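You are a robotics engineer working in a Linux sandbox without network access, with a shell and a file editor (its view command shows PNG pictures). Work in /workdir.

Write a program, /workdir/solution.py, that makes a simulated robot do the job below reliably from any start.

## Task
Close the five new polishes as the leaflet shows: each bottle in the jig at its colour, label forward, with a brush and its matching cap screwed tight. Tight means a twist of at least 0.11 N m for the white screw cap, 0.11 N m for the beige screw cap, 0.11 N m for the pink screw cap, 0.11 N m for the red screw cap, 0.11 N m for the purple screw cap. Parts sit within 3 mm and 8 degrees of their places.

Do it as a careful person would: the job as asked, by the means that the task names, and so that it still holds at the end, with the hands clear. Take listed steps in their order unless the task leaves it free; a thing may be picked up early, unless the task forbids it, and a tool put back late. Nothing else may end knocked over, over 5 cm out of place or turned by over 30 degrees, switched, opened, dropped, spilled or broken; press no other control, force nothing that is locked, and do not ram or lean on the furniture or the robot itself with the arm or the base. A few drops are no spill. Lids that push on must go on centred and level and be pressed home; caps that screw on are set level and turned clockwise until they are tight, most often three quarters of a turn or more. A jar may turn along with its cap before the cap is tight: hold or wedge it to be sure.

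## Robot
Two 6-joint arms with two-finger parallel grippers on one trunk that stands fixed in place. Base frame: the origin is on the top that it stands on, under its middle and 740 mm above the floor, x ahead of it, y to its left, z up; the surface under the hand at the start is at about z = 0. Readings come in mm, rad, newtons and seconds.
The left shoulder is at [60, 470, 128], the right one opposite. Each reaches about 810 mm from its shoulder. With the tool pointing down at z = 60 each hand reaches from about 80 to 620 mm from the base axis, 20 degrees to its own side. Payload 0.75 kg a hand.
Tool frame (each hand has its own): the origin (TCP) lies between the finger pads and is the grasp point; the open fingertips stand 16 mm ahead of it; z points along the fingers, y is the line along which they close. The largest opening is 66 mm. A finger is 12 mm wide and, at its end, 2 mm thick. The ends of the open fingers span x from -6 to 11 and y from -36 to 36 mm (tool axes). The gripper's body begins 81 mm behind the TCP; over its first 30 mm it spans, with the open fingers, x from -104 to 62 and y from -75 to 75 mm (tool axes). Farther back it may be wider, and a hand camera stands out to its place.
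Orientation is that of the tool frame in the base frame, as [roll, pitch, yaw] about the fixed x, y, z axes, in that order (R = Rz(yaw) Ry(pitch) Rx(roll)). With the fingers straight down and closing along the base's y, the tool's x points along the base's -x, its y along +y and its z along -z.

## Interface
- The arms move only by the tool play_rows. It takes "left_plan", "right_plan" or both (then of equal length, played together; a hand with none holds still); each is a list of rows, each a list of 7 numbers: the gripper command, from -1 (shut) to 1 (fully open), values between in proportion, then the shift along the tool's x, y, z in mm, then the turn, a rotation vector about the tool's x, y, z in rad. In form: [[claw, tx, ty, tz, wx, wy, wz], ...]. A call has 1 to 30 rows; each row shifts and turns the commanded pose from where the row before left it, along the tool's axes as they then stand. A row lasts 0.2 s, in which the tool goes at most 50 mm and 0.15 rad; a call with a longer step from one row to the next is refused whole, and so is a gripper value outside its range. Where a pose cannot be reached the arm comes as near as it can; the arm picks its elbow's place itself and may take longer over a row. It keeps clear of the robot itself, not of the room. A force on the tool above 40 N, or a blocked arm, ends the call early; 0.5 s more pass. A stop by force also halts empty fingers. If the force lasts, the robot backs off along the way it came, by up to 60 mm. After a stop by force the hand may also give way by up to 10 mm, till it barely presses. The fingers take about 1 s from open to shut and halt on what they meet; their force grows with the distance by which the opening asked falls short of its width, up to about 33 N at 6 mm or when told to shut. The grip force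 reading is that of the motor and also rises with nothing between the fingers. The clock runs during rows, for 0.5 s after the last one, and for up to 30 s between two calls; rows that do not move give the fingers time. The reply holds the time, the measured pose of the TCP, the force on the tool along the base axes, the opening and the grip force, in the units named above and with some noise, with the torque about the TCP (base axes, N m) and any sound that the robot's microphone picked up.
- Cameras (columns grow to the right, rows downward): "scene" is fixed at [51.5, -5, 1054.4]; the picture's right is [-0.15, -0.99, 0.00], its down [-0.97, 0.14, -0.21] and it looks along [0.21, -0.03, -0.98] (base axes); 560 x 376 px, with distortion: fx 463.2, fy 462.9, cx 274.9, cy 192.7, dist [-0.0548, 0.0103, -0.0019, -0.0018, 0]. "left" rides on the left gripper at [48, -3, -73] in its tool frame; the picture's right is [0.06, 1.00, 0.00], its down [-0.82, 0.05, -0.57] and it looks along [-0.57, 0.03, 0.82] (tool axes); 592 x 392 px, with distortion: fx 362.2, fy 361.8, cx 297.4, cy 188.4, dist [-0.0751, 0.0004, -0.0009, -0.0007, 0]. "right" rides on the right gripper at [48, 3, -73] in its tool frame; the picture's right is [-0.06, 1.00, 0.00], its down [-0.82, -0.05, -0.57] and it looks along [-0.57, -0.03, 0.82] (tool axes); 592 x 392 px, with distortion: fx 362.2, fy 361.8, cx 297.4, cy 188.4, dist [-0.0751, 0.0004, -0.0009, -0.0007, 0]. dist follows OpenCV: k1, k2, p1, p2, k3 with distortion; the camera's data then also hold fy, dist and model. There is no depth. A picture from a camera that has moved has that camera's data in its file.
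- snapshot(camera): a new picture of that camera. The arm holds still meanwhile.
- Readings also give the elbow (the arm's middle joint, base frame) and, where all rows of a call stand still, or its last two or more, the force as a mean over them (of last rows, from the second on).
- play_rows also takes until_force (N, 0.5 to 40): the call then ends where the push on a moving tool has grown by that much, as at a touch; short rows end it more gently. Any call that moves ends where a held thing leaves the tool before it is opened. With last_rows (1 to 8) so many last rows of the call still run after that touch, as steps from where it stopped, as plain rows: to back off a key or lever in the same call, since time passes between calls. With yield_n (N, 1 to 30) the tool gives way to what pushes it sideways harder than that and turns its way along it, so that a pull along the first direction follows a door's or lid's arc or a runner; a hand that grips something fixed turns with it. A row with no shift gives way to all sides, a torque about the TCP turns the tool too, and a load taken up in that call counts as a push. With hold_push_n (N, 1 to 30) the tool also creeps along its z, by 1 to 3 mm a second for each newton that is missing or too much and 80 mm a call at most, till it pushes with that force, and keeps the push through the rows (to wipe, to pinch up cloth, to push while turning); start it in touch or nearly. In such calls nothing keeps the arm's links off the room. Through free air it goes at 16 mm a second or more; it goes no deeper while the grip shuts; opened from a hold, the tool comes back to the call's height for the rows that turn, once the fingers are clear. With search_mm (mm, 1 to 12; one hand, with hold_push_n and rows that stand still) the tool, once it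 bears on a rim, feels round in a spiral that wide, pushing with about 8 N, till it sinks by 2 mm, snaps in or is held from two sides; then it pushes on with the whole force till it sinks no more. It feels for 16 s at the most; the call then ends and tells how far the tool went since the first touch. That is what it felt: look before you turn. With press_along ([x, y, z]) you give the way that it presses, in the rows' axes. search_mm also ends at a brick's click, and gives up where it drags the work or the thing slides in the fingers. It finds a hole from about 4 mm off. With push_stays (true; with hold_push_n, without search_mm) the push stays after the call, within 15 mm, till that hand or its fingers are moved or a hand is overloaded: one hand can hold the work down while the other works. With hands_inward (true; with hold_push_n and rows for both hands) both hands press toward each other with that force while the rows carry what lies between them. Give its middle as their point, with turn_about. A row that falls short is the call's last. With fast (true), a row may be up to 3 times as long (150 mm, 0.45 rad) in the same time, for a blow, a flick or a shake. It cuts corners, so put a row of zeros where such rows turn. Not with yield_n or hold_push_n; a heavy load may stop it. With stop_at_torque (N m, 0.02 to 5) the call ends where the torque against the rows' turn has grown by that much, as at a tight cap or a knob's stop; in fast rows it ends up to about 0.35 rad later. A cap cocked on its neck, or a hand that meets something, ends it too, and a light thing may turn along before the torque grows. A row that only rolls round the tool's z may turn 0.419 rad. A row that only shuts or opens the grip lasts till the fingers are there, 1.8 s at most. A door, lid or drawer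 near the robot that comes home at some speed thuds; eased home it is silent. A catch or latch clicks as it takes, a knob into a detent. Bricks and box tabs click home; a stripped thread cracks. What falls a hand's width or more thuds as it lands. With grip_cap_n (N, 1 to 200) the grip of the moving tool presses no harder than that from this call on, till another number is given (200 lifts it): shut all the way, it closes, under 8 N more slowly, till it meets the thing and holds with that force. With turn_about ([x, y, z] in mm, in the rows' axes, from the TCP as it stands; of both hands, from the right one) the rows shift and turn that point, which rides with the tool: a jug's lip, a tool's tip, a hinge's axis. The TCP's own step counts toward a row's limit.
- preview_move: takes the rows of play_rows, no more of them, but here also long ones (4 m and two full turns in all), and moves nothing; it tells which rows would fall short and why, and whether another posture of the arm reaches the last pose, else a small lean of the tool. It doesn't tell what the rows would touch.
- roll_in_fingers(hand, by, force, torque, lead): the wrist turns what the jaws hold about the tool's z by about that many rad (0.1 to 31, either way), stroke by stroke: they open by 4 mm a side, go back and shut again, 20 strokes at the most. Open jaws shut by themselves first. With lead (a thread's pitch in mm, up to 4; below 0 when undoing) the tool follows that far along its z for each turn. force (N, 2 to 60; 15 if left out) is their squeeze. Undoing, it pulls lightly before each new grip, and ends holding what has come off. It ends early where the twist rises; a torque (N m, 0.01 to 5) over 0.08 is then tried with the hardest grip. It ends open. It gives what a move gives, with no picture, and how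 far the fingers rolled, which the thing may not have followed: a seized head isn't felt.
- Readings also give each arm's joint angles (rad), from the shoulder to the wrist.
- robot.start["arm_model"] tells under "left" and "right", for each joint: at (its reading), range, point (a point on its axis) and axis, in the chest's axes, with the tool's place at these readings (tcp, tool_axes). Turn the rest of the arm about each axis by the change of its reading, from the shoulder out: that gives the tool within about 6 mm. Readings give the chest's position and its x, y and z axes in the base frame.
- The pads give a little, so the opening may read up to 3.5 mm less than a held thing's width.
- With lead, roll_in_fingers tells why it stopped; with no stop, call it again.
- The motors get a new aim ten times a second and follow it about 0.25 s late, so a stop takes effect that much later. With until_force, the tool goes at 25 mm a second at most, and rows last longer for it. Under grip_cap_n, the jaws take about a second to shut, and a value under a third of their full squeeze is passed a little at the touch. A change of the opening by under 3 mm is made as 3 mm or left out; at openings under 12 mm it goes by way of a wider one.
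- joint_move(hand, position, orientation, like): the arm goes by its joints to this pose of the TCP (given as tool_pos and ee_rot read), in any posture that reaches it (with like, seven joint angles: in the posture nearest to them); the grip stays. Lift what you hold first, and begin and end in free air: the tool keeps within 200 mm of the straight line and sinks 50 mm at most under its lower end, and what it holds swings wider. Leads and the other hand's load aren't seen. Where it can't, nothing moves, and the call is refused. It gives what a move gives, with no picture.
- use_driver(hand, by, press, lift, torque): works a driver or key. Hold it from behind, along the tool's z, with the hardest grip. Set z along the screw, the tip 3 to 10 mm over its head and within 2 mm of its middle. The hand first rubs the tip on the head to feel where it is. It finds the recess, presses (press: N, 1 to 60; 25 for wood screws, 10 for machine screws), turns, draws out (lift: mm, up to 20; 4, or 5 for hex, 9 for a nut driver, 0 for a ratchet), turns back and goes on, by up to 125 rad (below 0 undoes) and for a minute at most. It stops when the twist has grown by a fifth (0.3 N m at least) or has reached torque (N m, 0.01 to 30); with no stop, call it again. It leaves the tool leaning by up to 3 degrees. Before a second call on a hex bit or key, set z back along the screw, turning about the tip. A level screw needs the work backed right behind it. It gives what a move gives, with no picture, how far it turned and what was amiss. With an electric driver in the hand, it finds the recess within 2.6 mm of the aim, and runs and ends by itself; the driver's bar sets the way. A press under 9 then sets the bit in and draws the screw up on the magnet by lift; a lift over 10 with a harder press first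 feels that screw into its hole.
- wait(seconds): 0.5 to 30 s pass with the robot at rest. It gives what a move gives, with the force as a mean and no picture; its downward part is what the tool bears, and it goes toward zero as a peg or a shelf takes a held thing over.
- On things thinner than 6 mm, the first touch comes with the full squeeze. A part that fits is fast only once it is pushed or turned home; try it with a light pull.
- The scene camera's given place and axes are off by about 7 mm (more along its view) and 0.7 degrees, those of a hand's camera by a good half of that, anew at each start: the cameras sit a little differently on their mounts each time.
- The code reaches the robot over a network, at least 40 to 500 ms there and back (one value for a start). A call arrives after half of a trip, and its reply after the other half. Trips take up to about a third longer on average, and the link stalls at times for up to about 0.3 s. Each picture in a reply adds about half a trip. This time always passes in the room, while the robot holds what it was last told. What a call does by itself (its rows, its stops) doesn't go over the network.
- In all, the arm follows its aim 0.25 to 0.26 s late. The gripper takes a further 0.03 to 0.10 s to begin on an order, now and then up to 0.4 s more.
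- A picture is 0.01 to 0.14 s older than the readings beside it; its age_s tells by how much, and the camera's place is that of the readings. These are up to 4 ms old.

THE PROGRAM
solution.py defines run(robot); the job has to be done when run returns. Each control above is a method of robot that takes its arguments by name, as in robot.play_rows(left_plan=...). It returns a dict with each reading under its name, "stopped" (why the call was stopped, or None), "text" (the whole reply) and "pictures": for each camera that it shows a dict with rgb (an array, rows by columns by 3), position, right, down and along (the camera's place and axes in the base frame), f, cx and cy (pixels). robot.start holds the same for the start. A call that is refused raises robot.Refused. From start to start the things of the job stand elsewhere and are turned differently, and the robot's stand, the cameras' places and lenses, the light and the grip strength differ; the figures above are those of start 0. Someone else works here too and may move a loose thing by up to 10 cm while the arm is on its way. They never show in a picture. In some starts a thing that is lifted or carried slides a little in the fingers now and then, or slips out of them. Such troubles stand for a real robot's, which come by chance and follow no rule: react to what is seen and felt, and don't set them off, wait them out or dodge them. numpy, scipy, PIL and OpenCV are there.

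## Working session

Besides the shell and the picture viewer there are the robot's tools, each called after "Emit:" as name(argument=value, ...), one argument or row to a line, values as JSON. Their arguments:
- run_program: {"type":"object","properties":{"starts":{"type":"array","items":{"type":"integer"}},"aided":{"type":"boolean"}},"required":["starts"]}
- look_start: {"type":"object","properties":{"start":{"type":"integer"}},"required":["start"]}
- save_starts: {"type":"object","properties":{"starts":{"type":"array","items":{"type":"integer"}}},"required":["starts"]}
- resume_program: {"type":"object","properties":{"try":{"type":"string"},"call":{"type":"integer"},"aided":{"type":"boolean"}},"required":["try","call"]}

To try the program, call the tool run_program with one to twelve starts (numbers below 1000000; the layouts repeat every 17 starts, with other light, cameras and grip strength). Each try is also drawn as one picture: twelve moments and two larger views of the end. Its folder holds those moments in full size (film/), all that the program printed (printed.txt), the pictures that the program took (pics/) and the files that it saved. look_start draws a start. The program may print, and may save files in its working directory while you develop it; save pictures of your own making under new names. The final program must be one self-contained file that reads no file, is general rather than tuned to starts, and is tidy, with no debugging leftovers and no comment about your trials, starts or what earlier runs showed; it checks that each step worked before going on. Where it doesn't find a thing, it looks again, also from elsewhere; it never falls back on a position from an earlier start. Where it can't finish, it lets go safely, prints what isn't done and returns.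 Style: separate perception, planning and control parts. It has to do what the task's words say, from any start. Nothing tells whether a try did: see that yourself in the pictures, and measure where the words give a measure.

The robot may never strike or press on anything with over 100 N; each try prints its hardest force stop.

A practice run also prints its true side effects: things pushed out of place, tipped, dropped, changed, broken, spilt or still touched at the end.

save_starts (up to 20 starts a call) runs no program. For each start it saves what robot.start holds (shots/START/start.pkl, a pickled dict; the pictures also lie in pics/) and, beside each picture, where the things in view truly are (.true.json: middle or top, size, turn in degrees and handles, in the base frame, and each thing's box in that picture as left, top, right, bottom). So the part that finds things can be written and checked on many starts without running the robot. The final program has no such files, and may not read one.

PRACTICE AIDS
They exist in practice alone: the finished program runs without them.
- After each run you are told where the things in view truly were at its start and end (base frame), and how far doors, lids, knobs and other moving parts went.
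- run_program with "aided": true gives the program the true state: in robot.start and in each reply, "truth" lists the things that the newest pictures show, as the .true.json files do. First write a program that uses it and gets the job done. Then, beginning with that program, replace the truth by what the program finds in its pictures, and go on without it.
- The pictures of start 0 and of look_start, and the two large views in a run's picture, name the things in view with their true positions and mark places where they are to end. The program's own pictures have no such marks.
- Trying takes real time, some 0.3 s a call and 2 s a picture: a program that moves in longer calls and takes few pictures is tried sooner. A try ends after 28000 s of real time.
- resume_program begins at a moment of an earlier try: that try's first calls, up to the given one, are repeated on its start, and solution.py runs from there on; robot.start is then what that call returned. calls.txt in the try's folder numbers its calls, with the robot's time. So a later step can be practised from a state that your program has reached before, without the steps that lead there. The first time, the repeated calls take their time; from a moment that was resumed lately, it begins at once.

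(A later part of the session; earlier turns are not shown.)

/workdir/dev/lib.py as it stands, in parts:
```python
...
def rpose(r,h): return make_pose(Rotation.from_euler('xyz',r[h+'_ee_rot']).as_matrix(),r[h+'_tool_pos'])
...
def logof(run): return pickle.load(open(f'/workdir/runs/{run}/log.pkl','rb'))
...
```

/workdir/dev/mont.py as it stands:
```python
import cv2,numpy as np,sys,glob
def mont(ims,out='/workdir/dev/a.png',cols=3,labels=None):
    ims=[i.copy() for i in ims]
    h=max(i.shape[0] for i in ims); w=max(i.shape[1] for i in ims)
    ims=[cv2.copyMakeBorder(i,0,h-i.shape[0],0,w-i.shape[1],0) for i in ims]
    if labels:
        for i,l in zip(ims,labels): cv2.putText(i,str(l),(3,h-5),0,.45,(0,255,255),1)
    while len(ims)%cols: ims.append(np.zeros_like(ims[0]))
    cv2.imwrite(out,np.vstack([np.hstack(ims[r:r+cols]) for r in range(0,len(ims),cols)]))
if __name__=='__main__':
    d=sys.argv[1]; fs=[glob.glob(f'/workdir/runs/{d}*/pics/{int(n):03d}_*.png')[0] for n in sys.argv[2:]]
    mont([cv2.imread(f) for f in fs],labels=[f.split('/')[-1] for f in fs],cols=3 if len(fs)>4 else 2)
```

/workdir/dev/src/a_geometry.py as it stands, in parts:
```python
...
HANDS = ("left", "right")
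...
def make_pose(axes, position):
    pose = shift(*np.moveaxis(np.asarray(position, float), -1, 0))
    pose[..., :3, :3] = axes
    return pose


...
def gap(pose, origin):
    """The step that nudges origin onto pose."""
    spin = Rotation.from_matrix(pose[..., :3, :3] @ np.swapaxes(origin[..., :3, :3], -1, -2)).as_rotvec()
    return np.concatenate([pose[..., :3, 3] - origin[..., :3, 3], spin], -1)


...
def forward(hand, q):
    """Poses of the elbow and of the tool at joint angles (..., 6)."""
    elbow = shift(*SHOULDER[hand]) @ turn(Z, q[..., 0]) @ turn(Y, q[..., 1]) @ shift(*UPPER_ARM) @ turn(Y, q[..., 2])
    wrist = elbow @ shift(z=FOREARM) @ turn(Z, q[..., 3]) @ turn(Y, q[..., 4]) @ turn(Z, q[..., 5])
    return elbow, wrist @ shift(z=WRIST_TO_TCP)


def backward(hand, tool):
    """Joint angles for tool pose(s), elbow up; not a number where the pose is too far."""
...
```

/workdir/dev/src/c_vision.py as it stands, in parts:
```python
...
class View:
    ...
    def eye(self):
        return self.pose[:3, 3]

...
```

View /tmp/a.png

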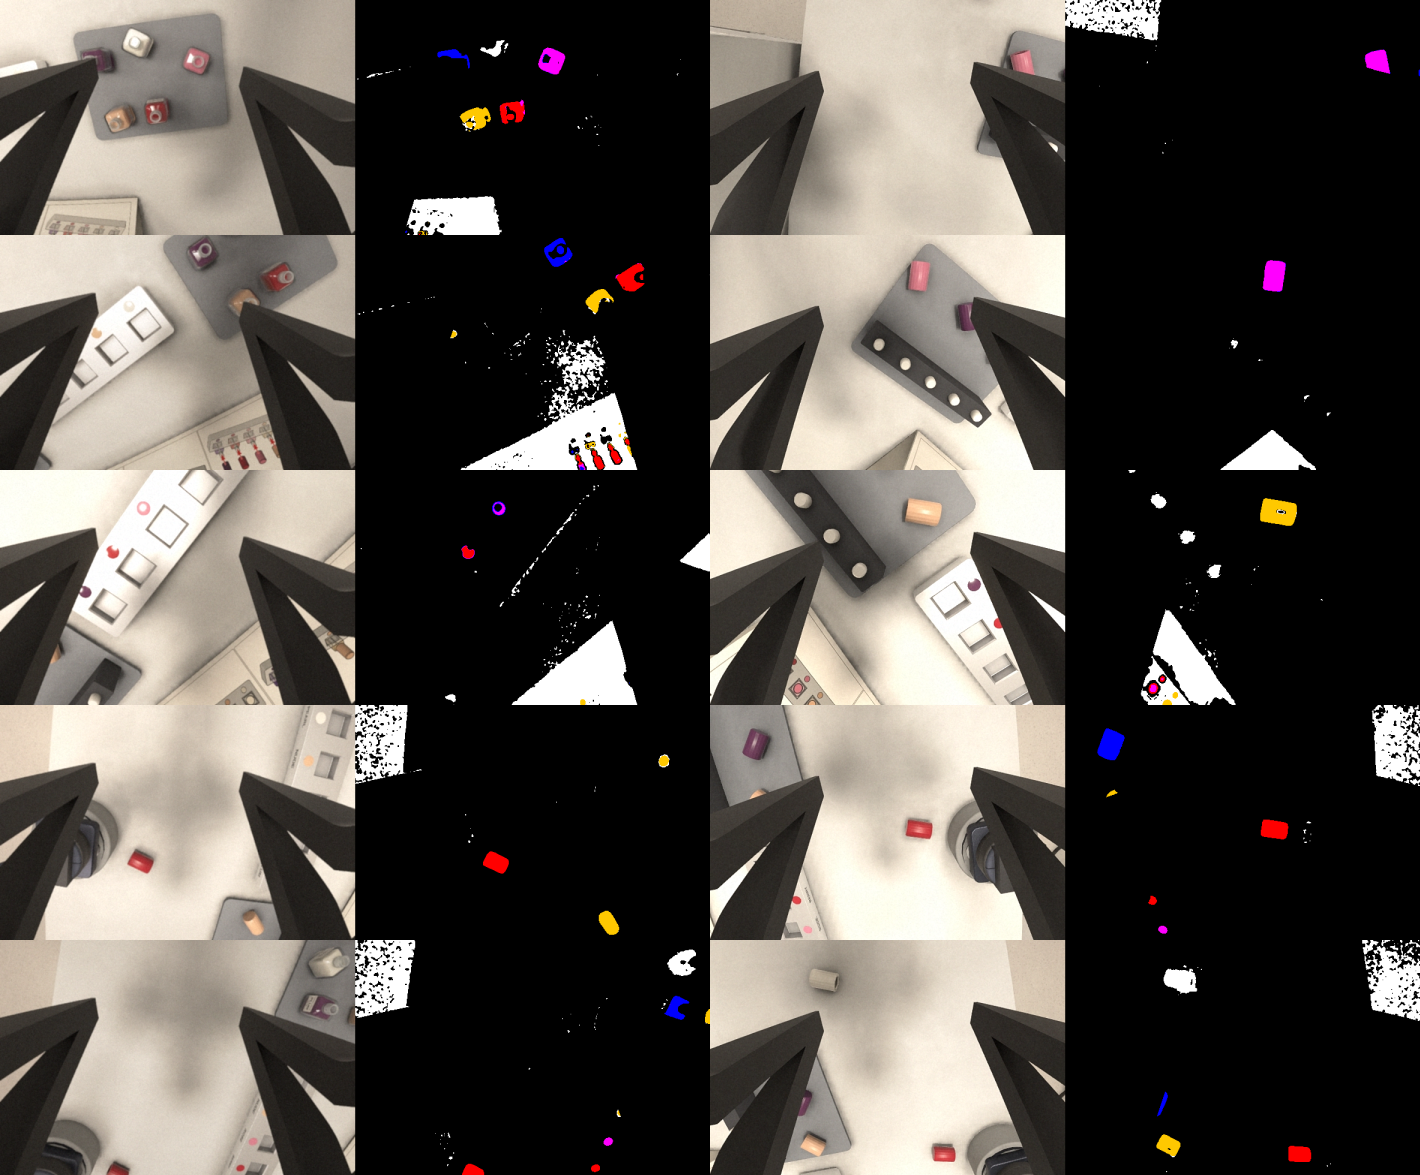

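```bash
cd /workdir; grep -v -e follow -e evidence runs/014_start0/out.txt | sed -e 's/\] \[-*0\.9.*$/]/' -e 's/\(HOLD.*\] [01]\.[0-9]*\) .*/\1/' | cut -c1-170 | awk -F'[][]' '$2>=400' | head -210
```

```text
[402]    settle [(0.6, -0.6), (0.7, 0.5), (0.7, 0.7), (0.8, 1.0), (1.0, 2.6), (0.9, 2.1), (0.5, -0.5)] [-0.04 -0.17 -0.28]
[403]   HOLD white bottle [-0.3  -0.2   0.07  0.08 -0.3  -0.07] 0.68
[403]   AIM [ 0.36 -0.06  0.16] 0.66 0.62
[403]   over 18.0 [  0.24   0.48 -26.58]
[405]    settle [(0.6, 0.0), (0.2, 0.4)] [-0.24 -0.02 -0.13]
[406]   HOLD white bottle [-0.23 -0.2   0.07  0.14 -0.3  -0.07] 0.71
[406]   AIM [-0.03 -0.09  0.17] 0.69 0.54
[406]   over 18.0 [ -0.55  -0.06 -17.55]
[407]   down 11.5 [-0.73  0.21  9.26] [1.1, -1.2, 2.9]
[408]   down 5.0 [-0.77  0.01  2.44] [0.6, 0.3, 2.1]
[409]   down -1.5 [-0.16 -0.71  0.31] [0.7, 0.1, 14.3]
[413]   SEAT white bottle [ 0.06 -0.04  1.77 -0.05  0.4   0.81] 0.77
[418] MOVE brush 0 right 20.0 20.0 True 2.3 [ 355.7  -188.76   37.62]
[423]    settle [(1.5, 0.7), (0.4, 2.6)] [ 0.43 -0.13 -0.05]
[425]    settle [(0.4, 0.8)] [-0.14 -0.06  0.01]
[426]    settle [(0.6, 0.8)] [-0.22 -0.11  0.09]
[427]   gripped brush 10.2 [-0.63 -0.55 -1.7   0.21  0.23 -0.05]
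[427]   LOST brush [ 355.64 -188.84   37.68]
[428]   HOLD brush [ 0.33  0.05  0.15 -0.03  3.81 -0.01] 0.42
[430]   HOLD brush [ 0.28 -0.05  0.06  0.    4.14  0.  ] 0.42
[432]   HOLD brush [ 0.6   0.33 -0.05 -0.06  1.85 -0.02] 0.39
[432]   AIM [0.19 1.09 0.01] 0.74 0.2
[432]   over 52.5 [ -1.71  -0.32 -55.14]
[439]    settle [(1.5, -0.3), (1.1, -0.5), (0.9, 5.8), (0.7, 9.2), (1.1, 0.7), (1.1, 0.2), (0.8, -2.1)] [0.01 0.13 0.06]
[440]   HOLD brush [ 0.38  0.22 -0.09 -0.05  2.97 -0.01] 0.42
[440]   AIM [0.25 0.46 0.01] 0.56 0.31
[440]   over 44.5 [ -0.41  -0.76 -54.53]
[444]    settle [(1.2, -5.1), (1.2, 0.3), (1.0, 6.7), (0.4, 1.5)] [-0.   -0.11  0.07]
[445]   HOLD brush [ 0.35 -0.17  0.02  0.03  2.03  0.01] 0.39
[445]   AIM [ 0.41 -0.04  0.01] 0.72 0.27
[445]   over 44.5 [  0.62  -0.13 -42.92]
[447]    settle [(1.5, 3.4), (0.3, 1.8)] [ 0.22 -0.07 -0.18]
[448]   down 37.9 [ 0.28 -0.19 39.86] [7.5, 15.1, 2.1]
[449]   down 31.4 [ 0.15 -0.08 30.75] [7.2, 14.6, 1.4]
[450]   down 24.8 [-0.16 -0.81 20.76] [-2.2, -2.4, -2.2]
[451]   down 18.2 [-0.01  0.47 16.79] [3.9, 9.9, 2.5]
[452]   down 11.6 [ 0.44  0.47 10.52] [3.8, 8.6, 1.2]
[453]   down 5.1 [0.02 0.7  6.83] [2.9, 7.1, 2.2]
[454]   down -1.5 [ 0.22  1.   -0.23] [1.3, 2.6, 2.1]
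[458]   SEAT brush [ 0.96  0.6   0.2   0.43 -0.53  0.  ] 0.68
[463] MOVE brush 1 right 5.0 5.0 True 2.6 [ 356.92 -336.91   37.9 ]
[469]    settle [(1.8, -0.6), (2.8, 2.8), (0.5, 2.7)] [ 0.19 -0.01  0.25]
[472]    settle [(0.8, 1.3), (0.6, 1.6)] [ 0.07  0.03 -0.09]
[476]    settle [(0.8, 1.2), (0.6, 1.5), (0.3, 1.7), (0.9, 1.5)] [ 0.11 -0.28  0.14]
[477]   gripped brush 9.9 [-0.81 -0.63 -0.45  0.14  0.21 -0.15]
[477]   LOST brush [ 357.12 -336.95   38.03]
[478]   HOLD brush [-0.44 -0.35  0.47  0.13 -4.48  0.02] 0.46
[480]   HOLD brush [ 0.35 -0.23  0.35  0.06  0.57  0.01] 0.73
[482]   HOLD brush [ 0.48 -0.18  0.21  0.01  0.46  0.  ] 0.68
[482]   AIM [ 0.47 -0.03  0.08] 0.81 0.71
[482]   over 52.5 [ -1.48  -1.19 -51.09]
[489]    settle [(0.5, 6.5), (0.4, 4.6), (0.8, 2.8), (1.2, 1.8), (0.9, 1.0), (1.1, 1.0), (1.0, -0.9)] [-0.33  0.03  0.05]
[490]   HOLD brush [ 0.39 -0.19  0.28  0.01  0.49  0.  ] 0.72
[490]   AIM [0.58 0.02 0.09] 0.81 0.71
[490]   over 44.5 [  0.23  -0.86 -53.34]
[495]    settle [(0.6, -4.0), (0.8, 5.3), (0.7, -1.2), (0.5, -5.6), (0.7, -1.3)] [-0.09  0.09 -0.17]
[496]   HOLD brush [ 0.42 -0.22  0.26 -0.02  0.5  -0.  ] 0.73
[496]   AIM [ 0.44 -0.11  0.09] 0.81 0.7
[496]   over 44.5 [ -0.75  -0.44 -45.83]
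[503]    settle [(0.7, -0.9), (0.8, -1.0), (1.5, 6.0), (0.9, 1.8), (0.7, 0.7), (0.5, -3.9), (1.2, -4.3)] [-0.5   0.22  0.02]
[504]   down 37.9 [ 0.52  1.44 36.24] [3.4, 7.8, 1.8]
[505]   down 31.4 [-0.11  1.75 30.47] [7.3, 15.7, 1.9]
[506]   down 24.8 [ 0.93  2.2  24.55] [7.3, 15.0, 2.2]
[507]   down 18.2 [ 1.33  2.11 20.55] [5.5, 13.3, 1.8]
[508]   down 11.6 [ 0.72  2.19 14.16] [7.6, 14.1, 1.4]
[509]   down 5.1 [0.72 1.97 7.17] [7.3, 14.5, 0.8]
[510]   down -1.5 [1.77 2.76 3.48] [6.6, 13.7, 1.3]
[514]   SEAT brush [0.76 0.86 0.46 0.92 0.36 0.  ] 0.83
[519] MOVE brush 2 right 0.0 0.0 True 2.9 [ 356.17 -300.14   38.07]
[524]    settle [(1.3, -3.2), (0.9, 1.2)] [ 0.04 -0.07 -0.16]
[526]    settle [(0.6, 0.2)] [ 0.19 -0.18 -0.06]
[529]    settle [(0.7, 0.2), (0.9, 2.0), (0.5, 0.7)] [ 0.02 -0.08 -0.01]
[530]   gripped brush 10.2 [ 0.97  0.02 -0.51 -0.1  -0.11  0.12]
[530]   LOST brush [ 356.36 -300.16   38.15]
[531]   HOLD brush [ 0.49 -0.5   0.03  0.04  0.82 -0.  ] 0.45
[533]   HOLD brush [ 0.2  -0.08  0.74 -0.02  0.46 -0.  ] 0.63
[536]   HOLD brush [ 0.35 -0.06  0.41 -0.03  0.31  0.  ] 0.76
[536]   AIM [ 0.42 -0.12  0.08] 0.81 0.79
[536]   over 52.5 [ -2.    -0.03 -52.41]
[539]    settle [(1.7, 8.1), (1.9, 6.2), (0.5, -0.1)] [-0.03  0.01 -0.06]
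[540]   HOLD brush [ 0.27 -0.02  0.6  -0.04  0.33  0.  ] 0.77
[540]   AIM [ 0.64 -0.31  0.04] 0.81 0.83
[540]   over 44.5 [ -0.24   0.12 -52.41]
[542]    settle [(1.0, -4.5), (0.3, 2.1)] [-0.06  0.09  0.02]
[543]   HOLD brush [ 0.37 -0.02  0.41 -0.02  0.3   0.  ] 0.75
[543]   AIM [ 0.57 -0.19  0.1 ] 0.81 0.8
[543]   over 44.5 [  0.1   0.3 -42.6]
[544]   down 37.9 [-0.66 -1.77 38.48] [0.1, -0.3, 2.1]
[545]   down 31.4 [-0.85 -1.46 31.58] [1.2, 2.2, 2.9]
[546]   down 24.8 [-0.94 -1.55 25.48] [-0.4, -0.9, 1.0]
[547]   down 18.2 [-0.66 -0.96 18.88]
[548]   down 11.6 [-0.96 -1.54 11.07] [-0.1, -0.1, 1.3]
[549]   down 5.1 [-0.85 -1.27  6.27] [0.5, 1.2, 2.2]
[550]   down -1.5 [-0.83 -0.78 -0.81] [2.0, 5.3, 7.7]
[554]   SEAT brush [-0.02 -0.81  0.62 -0.98 -0.8  -0.  ] 0.85
[559] MOVE brush 3 right 0.0 0.0 True 2.8 [ 355.91 -263.33   37.71]
[564]    settle [(1.1, -2.3), (0.7, -1.8)] [-0.02  0.15 -0.08]
[567]    settle [(1.4, -0.9), (0.5, 0.0)] [0.11 0.1  0.09]
[570]    settle [(0.6, 1.8), (1.0, 1.8), (0.2, 0.4)] [ 0.08 -0.25 -0.05]
[571]   gripped brush 10.2 [ 0.57  0.59 -0.29  0.01  0.1   0.05]
[571]   LOST brush [ 356.08 -263.28   37.87]
[572]   HOLD brush [ 0.13 -0.23  0.05  0.02  0.9  -0.  ] 0.43
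[574]   HOLD brush [ 0.01 -0.15  0.38 -0.03  0.44  0.  ] 0.68
[577]   HOLD brush [ 0.02 -0.07  0.38 -0.    0.35  0.  ] 0.76
[577]   AIM [ 0.43 -0.47  0.06] 0.83 0.78
[577]   over 52.5 [ -1.95  -0.76 -54.11]
[581]    settle [(0.8, 0.8), (1.0, 1.2), (0.8, 1.4), (0.4, 1.8)] [ 0.   -0.35  0.06]
[582]   HOLD brush [ 0.   -0.1   0.42 -0.01  0.33  0.  ] 0.76
[582]   AIM [ 0.62 -0.45  0.07] 0.82 0.83
[582]   over 44.5 [  0.61   0.16 -50.64]
[589]    settle [(0.9, 1.1), (0.7, 1.3), (0.7, 1.3), (0.8, 1.3), (2.0, 0.7), (0.8, 1.8), (0.2, 2.4)] [0.08 0.09 0.01]
[590]   HOLD brush [ 0.02 -0.08  0.35  0.    0.41  0.  ] 0.73
[590]   AIM [ 0.58 -0.34  0.06] 0.83 0.78
[590]   over 44.5 [  0.03   0.27 -42.18]
[591]   down 37.9 [ 0.09  0.39 35.58] [0.4, 1.1, 3.5]
[592]   down 31.4 [-1.79  0.47 28.8 ] [0.8, 1.7, 2.2]
[593]   down 24.8 [-0.86  0.23 25.59] [1.5, 0.9, 2.4]
[594]   down 18.2 [ 0.84  0.   19.28] [0.3, 0.1, 2.7]
[595]   down 11.6 [ 0.23 -0.34  8.35] [-0.3, -0.7, 1.7]
[596]   down 5.1 [ 0.45 -0.52  4.17] [2.0, 2.1, 2.5]
[597]   down -1.5 [ 0.7  0.  -0.5] [1.5, 1.6, 1.9]
[601]   SEAT brush [ 0.88 -0.78  0.3  -0.86 -1.09  0.  ] 0.82
[606] MOVE brush 4 right 0.0 0.0 True 2.8 [ 355.56 -226.27   37.74]
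[610]    settle [(0.7, -1.0)] [-0.33  0.35  0.06]
[613]    settle [(0.9, 1.2), (0.8, 2.0)] [ 0.1  -0.23 -0.08]
[616]    settle [(0.7, 1.9), (1.0, 3.2), (0.8, 0.6)] [ 0.12  0.19 -0.03]
[617]   gripped brush 10.2 [-0.14 -0.52 -0.07 -0.03 -0.13  0.09]
[617]   LOST brush [ 355.66 -226.38   37.86]
[618]   HOLD brush [ 0.32 -0.2   0.14 -0.    1.19  0.  ] 0.4
[620]   HOLD brush [ 0.19 -0.11  0.54 -0.02  0.37 -0.  ] 0.6
[622]   HOLD brush [ 0.29 -0.03  0.1  -0.03  0.47 -0.  ] 0.7
[622]   AIM [ 0.4  -0.6   0.09] 0.82 0.86
[622]   over 52.5 [ -0.27   0.5  -55.73]
[625]    settle [(1.0, -2.4), (0.5, 0.4), (0.4, 0.8)] [0.14 0.   0.1 ]
[626]   HOLD brush [ 0.3  -0.    0.1  -0.02  0.47 -0.  ] 0.72
[626]   AIM [ 0.3  -0.73  0.08] 0.81 0.83
[626]   over 44.5 [  0.06  -0.51 -51.69]
[628]    settle [(1.0, 0.3), (0.2, 2.2)] [-0.04  0.11  0.17]
[629]   HOLD brush [ 0.3   0.01  0.11 -0.02  0.6  -0.  ] 0.67
[629]   AIM [ 0.31 -0.41  0.07] 0.83 0.81
[629]   over 44.5 [ -0.12   0.09 -42.3 ]
[630]   down 37.9 [-0.31 -0.42 36.19] [0.8, 1.2, 2.3]
[631]   down 31.4 [-0.79 -0.56 31.99] [0.8, 0.8, 2.1]
[632]   down 24.8 [-0.65 -0.41 24.29] [0.2, 0.3, 3.5]
[633]   down 18.2 [-0.7  -0.56 17.59] [0.7, 0.7, 2.3]
[634]   down 11.6 [-0.32 -0.77  9.99] [0.6, 1.8, 1.8]
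[635]   down 5.1 [-0.78 -0.9   3.45] [0.0, 1.8, 3.2]
[636]   down -1.5 [-0.85 -0.72 -0.73] [0.2, 0.7, 7.7]
[640]   SEAT brush [-0.13 -0.72  0.58  0.81  0.17  0.  ] 0.85
[643] MOVE white cap 0 right 65.0 26.0 True 1.9 [ 171.3  -360.87   11.69]
[653]    settle [(6.8, -21.1), (6.8, -21.0), (6.6, -20.9), (6.6, -20.7), (6.6, -20.6), (6.4, -20.5), (6.5, -20.1)] [ 5.94 -1.35  3.52]
[661]    settle [(6.1, -36.6), (6.1, -36.5), (6.0, -36.4), (5.9, -36.3), (5.9, -36.3), (5.9, -36.2), (5.8, -36.1)] [ 6.58 -1.34  3.26]
[668]    settle [(5.8, -43.1), (5.6, -43.1), (5.6, -43.1), (5.5, -43.0), (5.5, -43.0), (5.4, -42.9), (5.5, -42.9)] [ 6.58 -1.34  3.32]
[668] SETBACK the hand does not get down to the white cap
[669] MOVE white cap 0 right 65.0 25.0 True 2.0 [ 171.44 -361.43   11.75]
[678]    settle [(2.5, -33.2), (2.5, -33.1), (2.3, -33.0), (2.2, -32.9), (2.1, -32.8), (2.1, -32.6), (2.0, -32.5)] [ 1.62 -0.39  0.83]
[686]    settle [(1.9, -49.1), (1.8, -49.1), (1.7, -49.0), (1.6, -48.9), (1.6, -48.9), (1.6, -48.7), (1.6, -48.7)] [ 1.59 -0.51  0.76]
[693]    settle [(1.6, -55.6), (1.7, -55.1), (1.6, -55.0), (1.6, -55.0), (1.6, -54.9), (1.5, -54.8), (1.5, -54.8)] [ 1.61 -0.6   0.61]
[693] SETBACK the hand does not get down to the white cap
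[694] MOVE white cap 0 right 65.0 26.0 True 1.9 [ 171.31 -361.5    11.58]
[703]    settle [(2.0, -34.7), (1.8, -34.5), (1.7, -34.4), (1.6, -34.3), (1.6, -33.9), (1.6, -33.8), (1.7, -33.4)] [ 0.17  0.33 -0.18]
[711]    settle [(1.4, -50.3), (1.4, -50.3), (1.3, -50.3), (1.3, -50.2), (1.3, -50.2), (1.3, -50.1), (1.2, -50.1)] [ 0.07  0.2  -0.24]
[718]    settle [(1.2, -57.1), (1.2, -57.1), (1.2, -57.0), (1.2, -57.0), (1.4, -57.2), (1.4, -57.2), (1.4, -57.2)] [ 0.07  0.2  -0.12]
[718] SETBACK the hand does not get down to the white cap
[719] MOVE white cap 0 right 65.0 26.0 True 1.9 [ 171.33 -361.45   11.64]
[728]    settle [(1.7, -35.1), (1.7, -35.0), (1.4, -34.9), (1.5, -34.7), (1.4, -34.6), (1.4, -34.6), (1.4, -34.5)] [0.17 0.03 0.01]
[736]    settle [(1.3, -51.3), (1.3, -51.3), (1.2, -51.3), (1.2, -51.1), (1.1, -51.1), (1.1, -51.1), (1.1, -51.0)] [ 0.25  0.04 -0.02]
[743]    settle [(1.0, -58.0), (1.0, -58.0), (1.0, -58.0), (1.0, -58.0), (1.0, -57.9), (0.9, -57.9), (0.9, -57.9)] [ 0.26 -0.02  0.07]
[743] SETBACK the hand does not get down to the white cap
[744] MOVE white cap 0 right 65.0 26.0 True 2.0 [ 171.42 -361.32   11.88]
[753]    settle [(1.5, -35.3), (1.4, -35.2), (1.1, -35.1), (1.0, -35.0), (0.9, -34.9), (0.8, -34.8), (0.7, -34.8)] [0.26 0.33 0.45]
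[761]    settle [(0.8, -51.7), (0.9, -51.6), (0.8, -51.5), (0.8, -51.4), (0.8, -51.4), (0.8, -51.3), (0.7, -51.3)] [0.17 0.19 0.35]
[768]    settle [(0.7, -58.3), (0.7, -58.2), (0.7, -58.2), (0.7, -58.1), (0.6, -58.1), (0.6, -58.1), (0.6, -58.1)] [0.19 0.09 0.36]
[768] SETBACK the hand does not get down to the white cap
[769] MOVE white cap 0 right 65.0 26.0 True 1.9 [ 171.35 -361.42   11.71]
[778]    settle [(1.5, -34.2), (1.4, -34.1), (1.2, -34.2), (1.2, -34.1), (1.1, -34.1), (1.0, -34.0), (1.0, -33.9)] [-0.16  0.1   0.28]
[786]    settle [(1.0, -51.0), (1.0, -51.0), (1.0, -50.9), (1.0, -50.9), (1.0, -50.6), (1.0, -50.6), (1.0, -50.6)] [-0.22  0.03  0.3 ]
[793]    settle [(0.9, -57.5), (0.9, -57.5), (0.9, -57.5), (0.9, -57.5), (0.9, -57.4), (0.9, -57.4), (0.9, -57.4)] [-0.22  0.03  0.3 ]
[793] SETBACK the hand does not get down to the white cap
[794] MOVE white cap 0 right 65.0 26.0 True 1.9 [ 171.39 -361.48   11.64]
[803]    settle [(3.0, -34.0), (2.8, -33.9), (2.7, -33.8), (2.5, -33.7), (2.2, -33.7), (2.1, -33.6), (2.0, -33.5)] [-0.04  0.06  0.25]
[811]    settle [(2.0, -50.4), (1.9, -50.3), (1.8, -50.3), (1.8, -50.2), (1.8, -50.1), (1.7, -50.1), (1.7, -50.1)] [-0.06 -0.05 -0.01]
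[818]    settle [(1.6, -57.0), (1.6, -57.0), (1.5, -56.9), (1.5, -56.9), (1.5, -56.9), (1.4, -56.9), (1.4, -56.8)] [-0.05 -0.11  0.09]
[818] SETBACK the hand does not get down to the white cap
[819] MOVE white cap 0 right 65.0 26.0 True 1.9 [ 171.36 -361.41   11.74]
[828]    settle [(2.7, -34.8), (2.6, -34.7), (2.5, -34.6), (2.4, -34.5), (2.3, -34.4), (2.2, -34.3), (2.1, -34.2)] [-0.03  0.15  0.2 ]
[836]    settle [(2.0, -51.2), (1.8, -51.0), (1.7, -50.9), (1.7, -50.9), (1.6, -50.8), (1.6, -50.8), (1.5, -50.7)] [0.   0.05 0.07]
[843]    settle [(1.5, -57.7), (1.4, -57.6), (1.3, -57.6), (1.2, -57.6), (1.3, -57.5), (1.3, -57.5), (1.3, -57.5)] [ 0.02 -0.06  0.03]
[843] SETBACK the hand does not get down to the white cap
[844] GIVE UP too many setbacks
[845] cpu 73.057249525 MB 614
```

```bash
cd /workdir/dev; cat > t40.py <<'E'
from lib import *
def track(run):
    L=logof(run); C={h:rpose(L[0][2],h) for h in HANDS}; out={h:[] for h in HANDS}
    for i,(n,k,r) in enumerate(L):
        if n!='play_rows': continue
        for h in HANDS:
            if h+'_plan' in k:
                path=[C[h]]
                for row in k[h+'_plan']:
                    C[h]=C[h]@make_pose(Rotation.from_rotvec(row[4:]).as_matrix(),row[1:4]); path.append(C[h])
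                if r['stopped']: C[h]=rpose(r,h)
                out[h].append(dict(i=i,path=backward(h,np.array(path)),aim=backward(h,C[h]),q=backward(h,rpose(r,h)),r=r,k=k,C=C[h],P=rpose(r,h),t=r['t']))
    return out
if __name__=='__main__':
    o=track('014_start0')
    np.set_printoptions(precision=1,suppress=True,linewidth=200,floatmode='fixed')
    prev=None
    for d in o['left']:
        if prev is not None and 74<d['i']<135:
            print(d['i'],len(d['path'])-1,'daim',1000*(d['aim']-prev['aim']),'dq',1000*(d['q']-prev['q']),'aim-q',1000*(d['aim']-d['q']),round(d['t']-prev['t'],1))
        prev=d
E
python t40.py
```

```text
75 4 daim [0.0 0.0 0.0 0.0 0.0 0.0] dq [-0.6  0.6 -0.2 -2.2  3.0  5.7] aim-q [-3.8 -8.2  3.7  9.3 -1.6 -7.5] 2.0
77 4 daim [ -4.1  53.7  40.6 -25.2 -81.8  11.5] dq [ -5.1  37.2  34.4 -17.4 -75.6   5.8] aim-q [-2.8  8.3  9.9  1.6 -7.8 -1.9] 2.2
79 4 daim [ -0.5  36.6  33.1 -26.7 -70.9  23.1] dq [ -2.0  37.9  31.1 -23.3 -71.9  19.9] aim-q [-1.3  6.9 11.9 -1.9 -6.8  1.3] 2.2
80 3 daim [  3.1  17.0  11.6 -16.8 -24.2  20.2] dq [  0.8  12.8  20.1 -24.4 -34.5  24.8] aim-q [ 1.0 11.1  3.5  5.7  3.5 -3.3] 1.4
81 3 daim [  0.3  -2.1 -11.3   7.8  11.3  -4.9] dq [ 0.4  0.8 -1.0  3.8  4.8 -4.6] aim-q [ 0.8  8.2 -6.9  9.7 10.0 -3.6] 1.4
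82 3 daim [-0.0 -3.3 -6.2  3.8  6.4  0.0] dq [ 0.1 -0.4 -6.4  1.3 13.1  7.3] aim-q [  0.7   5.3  -6.7  12.1   3.4 -10.9] 1.3
83 3 daim [ -0.6  -0.5   1.6   0.8 -10.3  -5.4] dq [-0.0  2.2 -1.7  4.8 -2.9 -7.4] aim-q [ 0.1  2.7 -3.4  8.2 -4.1 -8.9] 1.5
84 4 daim [0.0 0.0 0.0 0.0 0.0 0.0] dq [ 0.6 -0.7 -0.2  4.2  0.3 -9.5] aim-q [-0.5  3.3 -3.2  4.0 -4.3  0.7] 1.8
86 6 daim [ -0.6 -78.4 -48.0  56.3 108.3 -75.6] dq [ -0.1 -63.9 -41.9  57.2  96.9 -75.4] aim-q [ -1.0 -11.1  -9.2   3.2   7.1   0.5] 2.4
88 15 daim [ -388.4   926.3 -1491.7   200.8   486.4  -556.9] dq [ -390.0   906.1 -1484.3   207.9   486.3  -553.2] aim-q [  0.7   9.1 -16.6  -3.9   7.3  -3.1] 4.3
90 4 daim [  8.1  -3.5  71.0 -16.2 -70.4  15.5] dq [  5.6   4.6  45.7  -9.3 -56.6  12.5] aim-q [  3.1   1.0   8.6 -10.9  -6.5  -0.1] 2.1
92 3 daim [  1.6  -0.7  24.8  -3.7 -25.1   0.8] dq [  1.7   2.2  11.9  -6.2 -14.9  -1.4] aim-q [  3.0  -1.8  21.5  -8.4 -16.7   2.0] 1.9
93 3 daim [-0.3 -2.0 11.3  2.7 -9.5  1.6] dq [  1.1  -1.6  23.3   0.5 -20.5  -0.3] aim-q [ 1.6 -2.2  9.5 -6.2 -5.7  3.9] 1.4
94 3 daim [-0.9 -2.0 -9.5  2.0  9.7  2.5] dq [-0.1  0.1 -0.2  3.9  1.5 -2.8] aim-q [ 0.8 -4.3  0.3 -8.1  2.5  9.3] 1.3
95 3 daim [-0.6 -2.3 -8.4 -2.0  8.0  5.7] dq [-0.1 -0.5 -4.1 -0.9  6.9 10.4] aim-q [ 0.4 -6.1 -4.1 -9.3  3.6  4.5] 1.4
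96 3 daim [-0.5 -2.2 -3.5 -1.2  0.7 -4.7] dq [  0.4   1.2 -10.8  -3.2   4.8   1.8] aim-q [-0.6 -9.5  3.2 -7.3 -0.5 -2.0] 1.4
98 3 daim [ -3.0   3.5 -13.5   6.1   9.6 -10.0] dq [-0.1  0.5 -4.6  1.0  3.5 -3.2] aim-q [-3.6 -6.4 -5.7 -2.3  5.6 -8.8] 1.9
99 3 daim [-2.1  2.8 -6.5  4.1  7.2 -7.3] dq [ -3.1   1.2 -16.9   8.9  13.1 -17.0] aim-q [-2.6 -4.8  4.7 -7.0 -0.3  0.9] 1.4
100 3 daim [ 0.8  3.4 13.8 -4.9 -9.6 10.2] dq [ 0.5  0.1  6.5 -2.9 -6.1  7.5] aim-q [-2.2 -1.4 12.0 -9.1 -3.8  3.5] 1.4
101 3 daim [ 0.3  3.2  6.1 -2.0 -3.6  2.6] dq [-0.7  9.6  0.8 -1.5  5.2  2.3] aim-q [ -1.2  -7.7  17.3  -9.6 -12.6   3.8] 1.4
102 3 daim [  0.8 -11.6  10.3  -0.6 -11.2   0.4] dq [  0.3  -2.1  10.5  -5.8 -15.9   4.7] aim-q [ -0.7 -17.2  17.0  -4.5  -7.9  -0.5] 1.3
103 3 daim [  0.3  -5.8 -13.9   5.4   5.6  -4.9] dq [-0.4  1.1 -2.4  5.5  2.6 -9.5] aim-q [ -0.0 -24.1   5.5  -4.6  -4.9   4.1] 1.4
104 3 daim [ 0.9 -6.8 -0.0 -0.3  3.1  5.0] dq [ 0.2 -0.5 -2.8  1.1  4.5  9.2] aim-q [  0.7 -30.4   8.3  -6.0  -6.3  -0.2] 1.4
105 3 daim [  0.9  -2.1  25.9  -2.8 -21.8  -0.8] dq [ -0.1  -2.7  22.3  -2.4 -25.1  -1.4] aim-q [  1.7 -29.9  11.9  -6.4  -3.0   0.4] 1.4
106 4 daim [ -0.0  24.7  13.0  -1.7 -17.5   3.6] dq [  0.2   0.0   9.7  -0.9 -11.8   4.5] aim-q [ 1.5 -5.2 15.2 -7.2 -8.7 -0.5] 1.5
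107 5 daim [  0.7   5.1  12.2  -2.1 -17.1   2.3] dq [ 0.2  2.0  5.2 -0.1 -8.7 -2.0] aim-q [  2.0  -2.1  22.2  -9.2 -17.1   3.8] 1.8
108 3 daim [ -3.5 -17.8 -11.6   2.7  10.6  -1.9] dq [-1.1 -0.0  5.0  0.2 -6.6 -2.8] aim-q [ -0.4 -19.9   5.6  -6.7   0.1   4.7] 1.4
109 5 daim [  0.3 -23.8 -46.4   6.5  53.8 -15.1] dq [  1.1 -12.3 -34.2  -1.1  53.0  -8.3] aim-q [ -1.3 -31.4  -6.5   0.9   0.8  -2.2] 1.7
110 8 daim [   0.1   20.8 -197.9    9.5  194.7  -32.0] dq [  -0.7  -15.4 -192.5   13.6  187.8  -36.1] aim-q [ -0.4   4.8 -11.9  -3.2   7.8   1.9] 2.4
111 5 daim [   2.9   10.2  133.0   -8.6 -120.0   29.9] dq [   0.0   12.8  107.3   -5.0 -102.3   27.4] aim-q [  2.5   2.2  13.7  -6.7 -10.0   4.5] 1.8
113 4 daim [ -5.8  28.5  13.6  12.4 -20.1   1.4] dq [ -1.0  25.0  23.1  10.2 -30.3   2.6] aim-q [-2.3  5.8  4.3 -4.4  0.1  3.3] 2.1
114 3 daim [-0.0  2.6 -9.2 -2.1  6.0 -0.2] dq [-0.6  6.5 -0.2  1.5  0.7 -0.1] aim-q [-1.8  1.9 -4.8 -8.0  5.4  3.2] 1.4
115 3 daim [  0.7 -21.1  -7.6  -3.4   8.7  -0.6] dq [  0.5   1.5 -21.3  -2.3  23.7   0.1] aim-q [ -1.6 -20.7   8.8  -9.2  -9.6   2.5] 1.4
116 3 daim [ -0.1  -7.2  15.2  -1.2 -15.9  -0.6] dq [ -0.1  -2.4  14.3  -2.3 -19.0   2.5] aim-q [ -1.7 -25.6   9.6  -8.1  -6.5  -0.6] 1.4
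118 3 daim [  6.1 -21.6  64.6 -14.2 -67.5  14.1] dq [  0.4  -6.8  45.6 -13.5 -53.4   7.4] aim-q [  3.9 -40.4  28.7  -8.7 -20.6   6.1] 1.9
119 3 daim [  1.3 -14.2  17.7   1.1 -10.5   1.7] dq [  1.7 -23.1  34.9   0.6 -26.4   0.6] aim-q [  3.5 -31.5  11.5  -8.3  -4.7   7.2] 1.4
121 4 daim [-0.2 24.1 -2.8  0.2 -0.3  4.5] dq [ 0.2 -1.1  6.4 -1.0 -8.3  3.6] aim-q [ 3.2 -6.3  2.2 -7.1  3.3  8.0] 2.1
122 3 daim [ -1.4 -23.7  15.0  -0.6  -9.9  -2.8] dq [ 0.2 -0.6  2.3 -0.3 -0.3  2.5] aim-q [  1.5 -29.4  14.9  -7.3  -6.3   2.7] 1.3
123 3 daim [  0.2 -15.7 -23.4   1.8  26.2  -3.8] dq [ -0.2 -12.6 -13.9   1.1  25.6  -3.2] aim-q [  1.9 -32.5   5.4  -6.7  -5.7   2.1] 1.4
124 8 daim [   0.5    9.3 -164.5    9.9  166.3  -27.5] dq [   0.8  -19.7 -160.7    5.0  165.8  -27.7] aim-q [ 1.5 -3.5  1.6 -1.8 -5.3  2.3] 2.4
125 5 daim [ -0.9  34.0  88.8  -2.6 -93.2  17.3] dq [ -0.7  33.4  69.2   1.2 -85.9  19.8] aim-q [  1.3  -2.8  21.1  -5.6 -12.6  -0.2] 1.8
127 4 daim [ -7.1  50.2 -51.6  21.5  39.6 -17.0] dq [ -1.8  42.1 -22.0  17.3  21.2 -15.3] aim-q [-4.0  5.3 -8.5 -1.4  5.8 -2.0] 2.1
128 3 daim [ -3.0   7.3 -14.6  -0.2  11.2  -0.1] dq [ -3.1  18.8 -36.6   2.8  29.3  -1.1] aim-q [ -3.8  -6.1  13.5  -4.3 -12.4  -1.0] 1.4
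129 3 daim [ -0.4 -20.0  23.4  -2.9 -19.6   0.7] dq [  0.2   3.7  13.7  -1.5 -17.0  -0.9] aim-q [ -4.3 -29.8  23.1  -5.7 -14.9   0.5] 1.3
130 3 daim [ -0.6 -15.0   4.1  -1.1   2.8   0.7] dq [ -0.2 -11.0  14.2  -2.1  -6.6   1.3] aim-q [ -4.7 -33.8  13.1  -4.6  -5.5  -0.1] 1.4
131 3 daim [-0.6 -4.9 -9.8  1.1  8.5 -0.7] dq [-2.3 -1.2 -7.4  3.2 11.5 -2.1] aim-q [ -3.0 -37.5  10.6  -6.7  -8.5   1.3] 1.4
132 3 daim [ 4.2 -4.8  1.2 -2.2 -5.1  1.3] dq [-0.0 -6.6  1.9  1.0 -6.0  0.2] aim-q [  1.2 -35.8  10.0  -9.9  -7.6   2.4] 1.4
134 3 daim [  7.2 -33.2 108.9 -26.8 -96.7  22.7] dq [  6.0 -32.7  97.2 -27.0 -92.6  20.5] aim-q [  2.4 -36.4  21.7  -9.7 -11.7   4.6] 1.9
```

```bash
cd /workdir/dev; cat > t41.py <<'E'
from t40 import *
def jac(h,q):
    P=forward(h,q)[1]
    return np.stack([gap(forward(h,q+1e-5*e)[1],P)/1e-5*[1e-3,1e-3,1e-3,1,1,1] for e in np.eye(6)],1)
def torque(h,d):
    r=d['r']; return -jac(h,d['q']).T@np.r_[r[h+'_force'],r[h+'_moment']]
if __name__=='__main__':
    o=track('014_start0')
    np.set_printoptions(precision=1,suppress=True,linewidth=220,floatmode='fixed')
    prev=None
    for d in o['left']:
        if prev is not None and 88<d['i']<135:
            tau=torque('left',d)
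            print(d['i'],'daim',1000*(d['aim']-prev['aim'])[[1,2,4]],'dq',1000*(d['q']-prev['q'])[[1,2,4]],'aim-q',1000*(d['aim']-d['q']),'tau',np.round(tau,2).tolist(),'C-P',gap(d['C'],d['P'])[:3],d['r']['left_joint angles'][1:4:2],np.round(d['q'][1:3],3).tolist())
        prev=d
    print(o['left'][60]['r']['text'])
E
python t41.py
```

```text
90 daim [ -3.5  71.0 -70.4] dq [  4.6  45.7 -56.6] aim-q [  3.1   1.0   8.6 -10.9  -6.5  -0.1] tau [0.15, 0.78, 0.97, 0.11, 0.51, 0.02] C-P [-0.1  0.4 -2.9] [0.843, 0.801] [0.843, 0.801]
92 daim [ -0.7  24.8 -25.1] dq [  2.2  11.9 -14.9] aim-q [  3.0  -1.8  21.5  -8.4 -16.7   2.0] tau [0.12, 1.27, 0.74, 0.04, 0.07, -0.02] C-P [ 0.1  1.4 -5.3] [0.845, 0.817] [0.845, 0.813]
93 daim [-2.0 11.3 -9.5] dq [ -1.6  23.3 -20.5] aim-q [ 1.6 -2.2  9.5 -6.2 -5.7  3.9] tau [-0.17, 1.19, 1.38, 0.07, 0.72, 0.01] C-P [-0.3  0.7 -1.4] [0.845, 0.834] [0.844, 0.836]
94 daim [-2.0 -9.5  9.7] dq [ 0.1 -0.2  1.5] aim-q [ 0.8 -4.3  0.3 -8.1  2.5  9.3] tau [0.15, -1.22, -1.81, -0.1, -1.14, 0.0] C-P [-1.0 -0.3  2.8] [0.845, 0.834] [0.844, 0.836]
95 daim [-2.3 -8.4  8.0] dq [-0.5 -4.1  6.9] aim-q [ 0.4 -6.1 -4.1 -9.3  3.6  4.5] tau [0.75, -2.03, -2.76, -0.06, -1.73, 0.01] C-P [-1.1 -1.2  5.4] [0.845, 0.829] [0.843, 0.832]
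96 daim [-2.2 -3.5  0.7] dq [  1.2 -10.8   4.8] aim-q [-0.6 -9.5  3.2 -7.3 -0.5 -2.0] tau [0.46, -0.08, 0.47, 0.13, 0.44, -0.02] C-P [-1.5 -0.7  5.1] [0.845, 0.82] [0.844, 0.821]
98 daim [  3.5 -13.5   9.6] dq [ 0.5 -4.6  3.5] aim-q [-3.6 -6.4 -5.7 -2.3  5.6 -8.8] tau [0.34, -2.04, -2.76, -0.2, -1.73, -0.03] C-P [-2.3 -1.6  5.8] [0.845, 0.819] [0.845, 0.817]
99 daim [ 2.8 -6.5  7.2] dq [  1.2 -16.9  13.1] aim-q [-2.6 -4.8  4.7 -7.0 -0.3  0.9] tau [0.09, -0.91, -1.52, -0.06, -1.08, 0.02] C-P [-2.9 -0.6  1.6] [0.845, 0.803] [0.846, 0.8]
100 daim [ 3.4 13.8 -9.6] dq [ 0.1  6.5 -6.1] aim-q [-2.2 -1.4 12.0 -9.1 -3.8  3.5] tau [-0.15, 1.55, 1.53, 0.06, 0.73, -0.0] C-P [-3.4  0.3 -2.8] [0.846, 0.806] [0.846, 0.806]
101 daim [ 3.2  6.1 -3.6] dq [9.6 0.8 5.2] aim-q [ -1.2  -7.7  17.3  -9.6 -12.6   3.8] tau [0.27, -1.32, -2.5, -0.17, -1.83, -0.02] C-P [-2.4 -0.3 -0.2] [0.853, 0.81] [0.856, 0.807]
102 daim [-11.6  10.3 -11.2] dq [ -2.1  10.5 -15.9] aim-q [ -0.7 -17.2  17.0  -4.5  -7.9  -0.5] tau [-0.74, 0.6, 1.75, -0.14, 1.42, -0.04] C-P [-1.5  0.5  5.2] [0.855, 0.815] [0.853, 0.818]
103 daim [ -5.8 -13.9   5.6] dq [ 1.1 -2.4  2.6] aim-q [ -0.0 -24.1   5.5  -4.6  -4.9   4.1] tau [0.3, -0.88, -0.0, 0.1, 0.42, 0.0] C-P [-0.1 -1.4 13.5] [0.853, 0.815] [0.855, 0.815]
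104 daim [-6.8 -0.0  3.1] dq [-0.5 -2.8  4.5] aim-q [  0.7 -30.4   8.3  -6.0  -6.3  -0.2] tau [0.08, -2.33, -1.49, -0.08, -0.28, 0.03] C-P [ 0.1 -1.3 16.6] [0.853, 0.813] [0.854, 0.812]
105 daim [ -2.1  25.9 -21.8] dq [ -2.7  22.3 -25.1] aim-q [  1.7 -29.9  11.9  -6.4  -3.0   0.4] tau [0.06, 0.55, 3.31, 0.21, 2.99, -0.0] C-P [-0.1  0.1 14.8] [0.852, 0.834] [0.851, 0.835]
106 daim [ 24.7  13.0 -17.5] dq [  0.0   9.7 -11.8] aim-q [ 1.5 -5.2 15.2 -7.2 -8.7 -0.5] tau [0.47, -1.04, -1.78, -0.04, -1.19, -0.0] C-P [-0.8  1.0 -1.4] [0.852, 0.845] [0.851, 0.844]
107 daim [  5.1  12.2 -17.1] dq [ 2.0  5.2 -8.7] aim-q [  2.0  -2.1  22.2  -9.2 -17.1   3.8] tau [0.03, 0.95, 0.35, 0.04, -0.2, -0.02] C-P [-0.7  1.3 -5.3] [0.853, 0.85] [0.853, 0.85]
108 daim [-17.8 -11.6  10.6] dq [-0.0  5.0 -6.6] aim-q [ -0.4 -19.9   5.6  -6.7   0.1   4.7] tau [-0.65, 0.62, 2.57, 0.07, 2.17, 0.04] C-P [-1.3 -0.8 10.6] [0.853, 0.853] [0.853, 0.855]
109 daim [-23.8 -46.4  53.8] dq [-12.3 -34.2  53.0] aim-q [ -1.3 -31.4  -6.5   0.9   0.8  -2.2] tau [0.2, -2.47, -1.16, -0.05, 0.14, 0.03] C-P [ 0.6 -2.6 21.8] [0.843, 0.819] [0.841, 0.82]
110 daim [  20.8 -197.9  194.7] dq [ -15.4 -192.5  187.8] aim-q [ -0.4   4.8 -11.9  -3.2   7.8   1.9] tau [0.12, -2.44, -3.54, -0.24, -2.77, 0.02] C-P [-0.7 -0.7  1.0] [0.827, 0.627] [0.826, 0.628]
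111 daim [  10.2  133.0 -120.0] dq [  12.8  107.3 -102.3] aim-q [  2.5   2.2  13.7  -6.7 -10.0   4.5] tau [0.25, 1.13, 1.0, 0.11, 0.4, -0.02] C-P [ 0.1  0.8 -5.4] [0.838, 0.738] [0.839, 0.735]
113 daim [ 28.5  13.6 -20.1] dq [ 25.0  23.1 -30.3] aim-q [-2.3  5.8  4.3 -4.4  0.1  3.3] tau [-0.44, 0.71, 0.39, -0.01, -0.02, 0.03] C-P [-2.6  0.1 -4.9] [0.864, 0.757] [0.864, 0.758]
114 daim [ 2.6 -9.2  6.0] dq [ 6.5 -0.2  0.7] aim-q [-1.8  1.9 -4.8 -8.0  5.4  3.2] tau [0.41, -1.85, -3.21, -0.05, -2.4, 0.02] C-P [-2.5 -1.0  0.6] [0.871, 0.756] [0.87, 0.758]
115 daim [-21.1  -7.6   8.7] dq [  1.5 -21.3  23.7] aim-q [ -1.6 -20.7   8.8  -9.2  -9.6   2.5] tau [-0.26, -2.06, -2.19, -0.31, -1.19, 0.01] C-P [-1.9 -2.1 10.7] [0.871, 0.738] [0.872, 0.737]
116 daim [ -7.2  15.2 -15.9] dq [ -2.4  14.3 -19.0] aim-q [ -1.7 -25.6   9.6  -8.1  -6.5  -0.6] tau [-0.69, 0.31, 1.69, -0.14, 1.67, 0.03] C-P [-2.0 -1.5 13.2] [0.871, 0.749] [0.869, 0.751]
118 daim [-21.6  64.6 -67.5] dq [ -6.8  45.6 -53.4] aim-q [  3.9 -40.4  28.7  -8.7 -20.6   6.1] tau [-0.59, 0.73, 3.37, 0.04, 3.04, -0.0] C-P [ 1.2  0.3 16.5] [0.862, 0.799] [0.862, 0.797]
119 daim [-14.2  17.7 -10.5] dq [-23.1  34.9 -26.4] aim-q [  3.5 -31.5  11.5  -8.3  -4.7   7.2] tau [-0.42, -0.47, 1.79, -0.03, 2.0, 0.02] C-P [ 0.8  0.2 16.1] [0.84, 0.833] [0.839, 0.832]
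121 daim [24.1 -2.8 -0.3] dq [-1.1  6.4 -8.3] aim-q [ 3.2 -6.3  2.2 -7.1  3.3  8.0] tau [0.09, 0.46, 1.55, 0.06, 1.24, -0.07] C-P [0.3 0.8 3.2] [0.838, 0.838] [0.838, 0.838]
122 daim [-23.7  15.0  -9.9] dq [-0.6  2.3 -0.3] aim-q [  1.5 -29.4  14.9  -7.3  -6.3   2.7] tau [-0.38, 0.42, 1.99, 0.08, 1.75, 0.02] C-P [-0.4  0.2 13.6] [0.838, 0.84] [0.838, 0.84]
123 daim [-15.7 -23.4  26.2] dq [-12.6 -13.9  25.6] aim-q [  1.9 -32.5   5.4  -6.7  -5.7   2.1] tau [-0.36, -0.5, 1.29, -0.01, 1.5, -0.01] C-P [ 0.7 -1.2 18.9] [0.824, 0.827] [0.825, 0.827]
124 daim [   9.3 -164.5  166.3] dq [ -19.7 -160.7  165.8] aim-q [ 1.5 -3.5  1.6 -1.8 -5.3  2.3] tau [0.78, -1.58, -2.8, 0.06, -2.3, -0.01] C-P [ 0.9 -0.4  2.0] [0.803, 0.67] [0.805, 0.666]
125 daim [ 34.0  88.8 -93.2] dq [ 33.4  69.2 -85.9] aim-q [  1.3  -2.8  21.1  -5.6 -12.6  -0.2] tau [0.18, 0.97, 0.68, 0.18, 0.14, 0.05] C-P [-0.7  1.3 -4.9] [0.838, 0.735] [0.839, 0.735]
127 daim [ 50.2 -51.6  39.6] dq [ 42.1 -22.0  21.2] aim-q [-4.0  5.3 -8.5 -1.4  5.8 -2.0] tau [0.4, -1.67, -2.92, -0.03, -2.32, -0.02] C-P [-2.4 -1.4 -0.5] [0.883, 0.71] [0.881, 0.713]
128 daim [  7.3 -14.6  11.2] dq [ 18.8 -36.6  29.3] aim-q [ -3.8  -6.1  13.5  -4.3 -12.4  -1.0] tau [0.7, -2.34, -3.51, -0.04, -2.67, 0.01] C-P [-2.7 -1.4 -0.1] [0.901, 0.674] [0.899, 0.676]
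129 daim [-20.0  23.4 -19.6] dq [  3.7  13.7 -17.0] aim-q [ -4.3 -29.8  23.1  -5.7 -14.9   0.5] tau [-0.21, 0.94, 2.66, 0.06, 2.44, 0.0] C-P [-3.3 -1.4 11.4] [0.902, 0.693] [0.903, 0.69]
130 daim [-15.0   4.1   2.8] dq [-11.0  14.2  -6.6] aim-q [ -4.7 -33.8  13.1  -4.6  -5.5  -0.1] tau [-0.72, 0.44, 2.89, -0.07, 3.01, -0.04] C-P [-3.4 -1.6 16.9] [0.894, 0.702] [0.892, 0.704]
131 daim [-4.9 -9.8  8.5] dq [-1.2 -7.4 11.5] aim-q [ -3.0 -37.5  10.6  -6.7  -8.5   1.3] tau [-0.59, -0.15, 1.43, -0.05, 1.69, 0.0] C-P [-2.2 -2.3 20.3] [0.892, 0.696] [0.891, 0.697]
132 daim [-4.8  1.2 -5.1] dq [-6.6  1.9 -6.0] aim-q [  1.2 -35.8  10.0  -9.9  -7.6   2.4] tau [-0.67, -1.3, 0.94, -0.2, 1.83, 0.04] C-P [-0.4 -1.4 19.6] [0.887, 0.696] [0.884, 0.699]
134 daim [-33.2 108.9 -96.7] dq [-32.7  97.2 -92.6] aim-q [  2.4 -36.4  21.7  -9.7 -11.7   4.6] tau [-0.23, 0.29, 2.88, 0.06, 2.78, -0.02] C-P [-0.2  0.3 15.9] [0.852, 0.796] [0.852, 0.796]
t: 246.4
left_tool_pos: [305.2, -101.3, 138.4]
left_ee_rot: [-3.101, 0.393, 1.567]
left_force: [-6.0, 10.7, -3.1]
left_mean force: [-5.28, 9.47, -3.48]
left_moment: [-0.22, -0.05, 0.02]
left_opening: 27.3
left_grasp_force: 32.8
left_joint angles: [1.098, 0.803, 0.0, 0.67, 0.218, 1.339, -0.501]
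left_elbow: [176.9, 241.0, 292.9]
right_tool_pos: [261.6, -455.1, 218.4]
right_ee_rot: [-3.135, -0.002, -3.102]
right_force: [0.7, 0.6, 0.1]
right_mean force: [0.16, 0.1, -0.09]
right_moment: [0.01, 0.01, 0.04]
right_opening: 66.0
right_grasp_force: 0.1
right_joint angles: [0.08, -0.52, 0.0, 2.091, -0.007, 1.574, 0.038]
right_elbow: [-37.0, -477.9, 418.0]
left joints allow a turn about the tool's z of: [2.443, -3.491]
chest position: [-0.1, -0.3, 128.1]
chest axes: [[1.0, 0.0, 0.0], [0.0, 1.0, 0.0], [0.0, 0.0, 1.0]]
```

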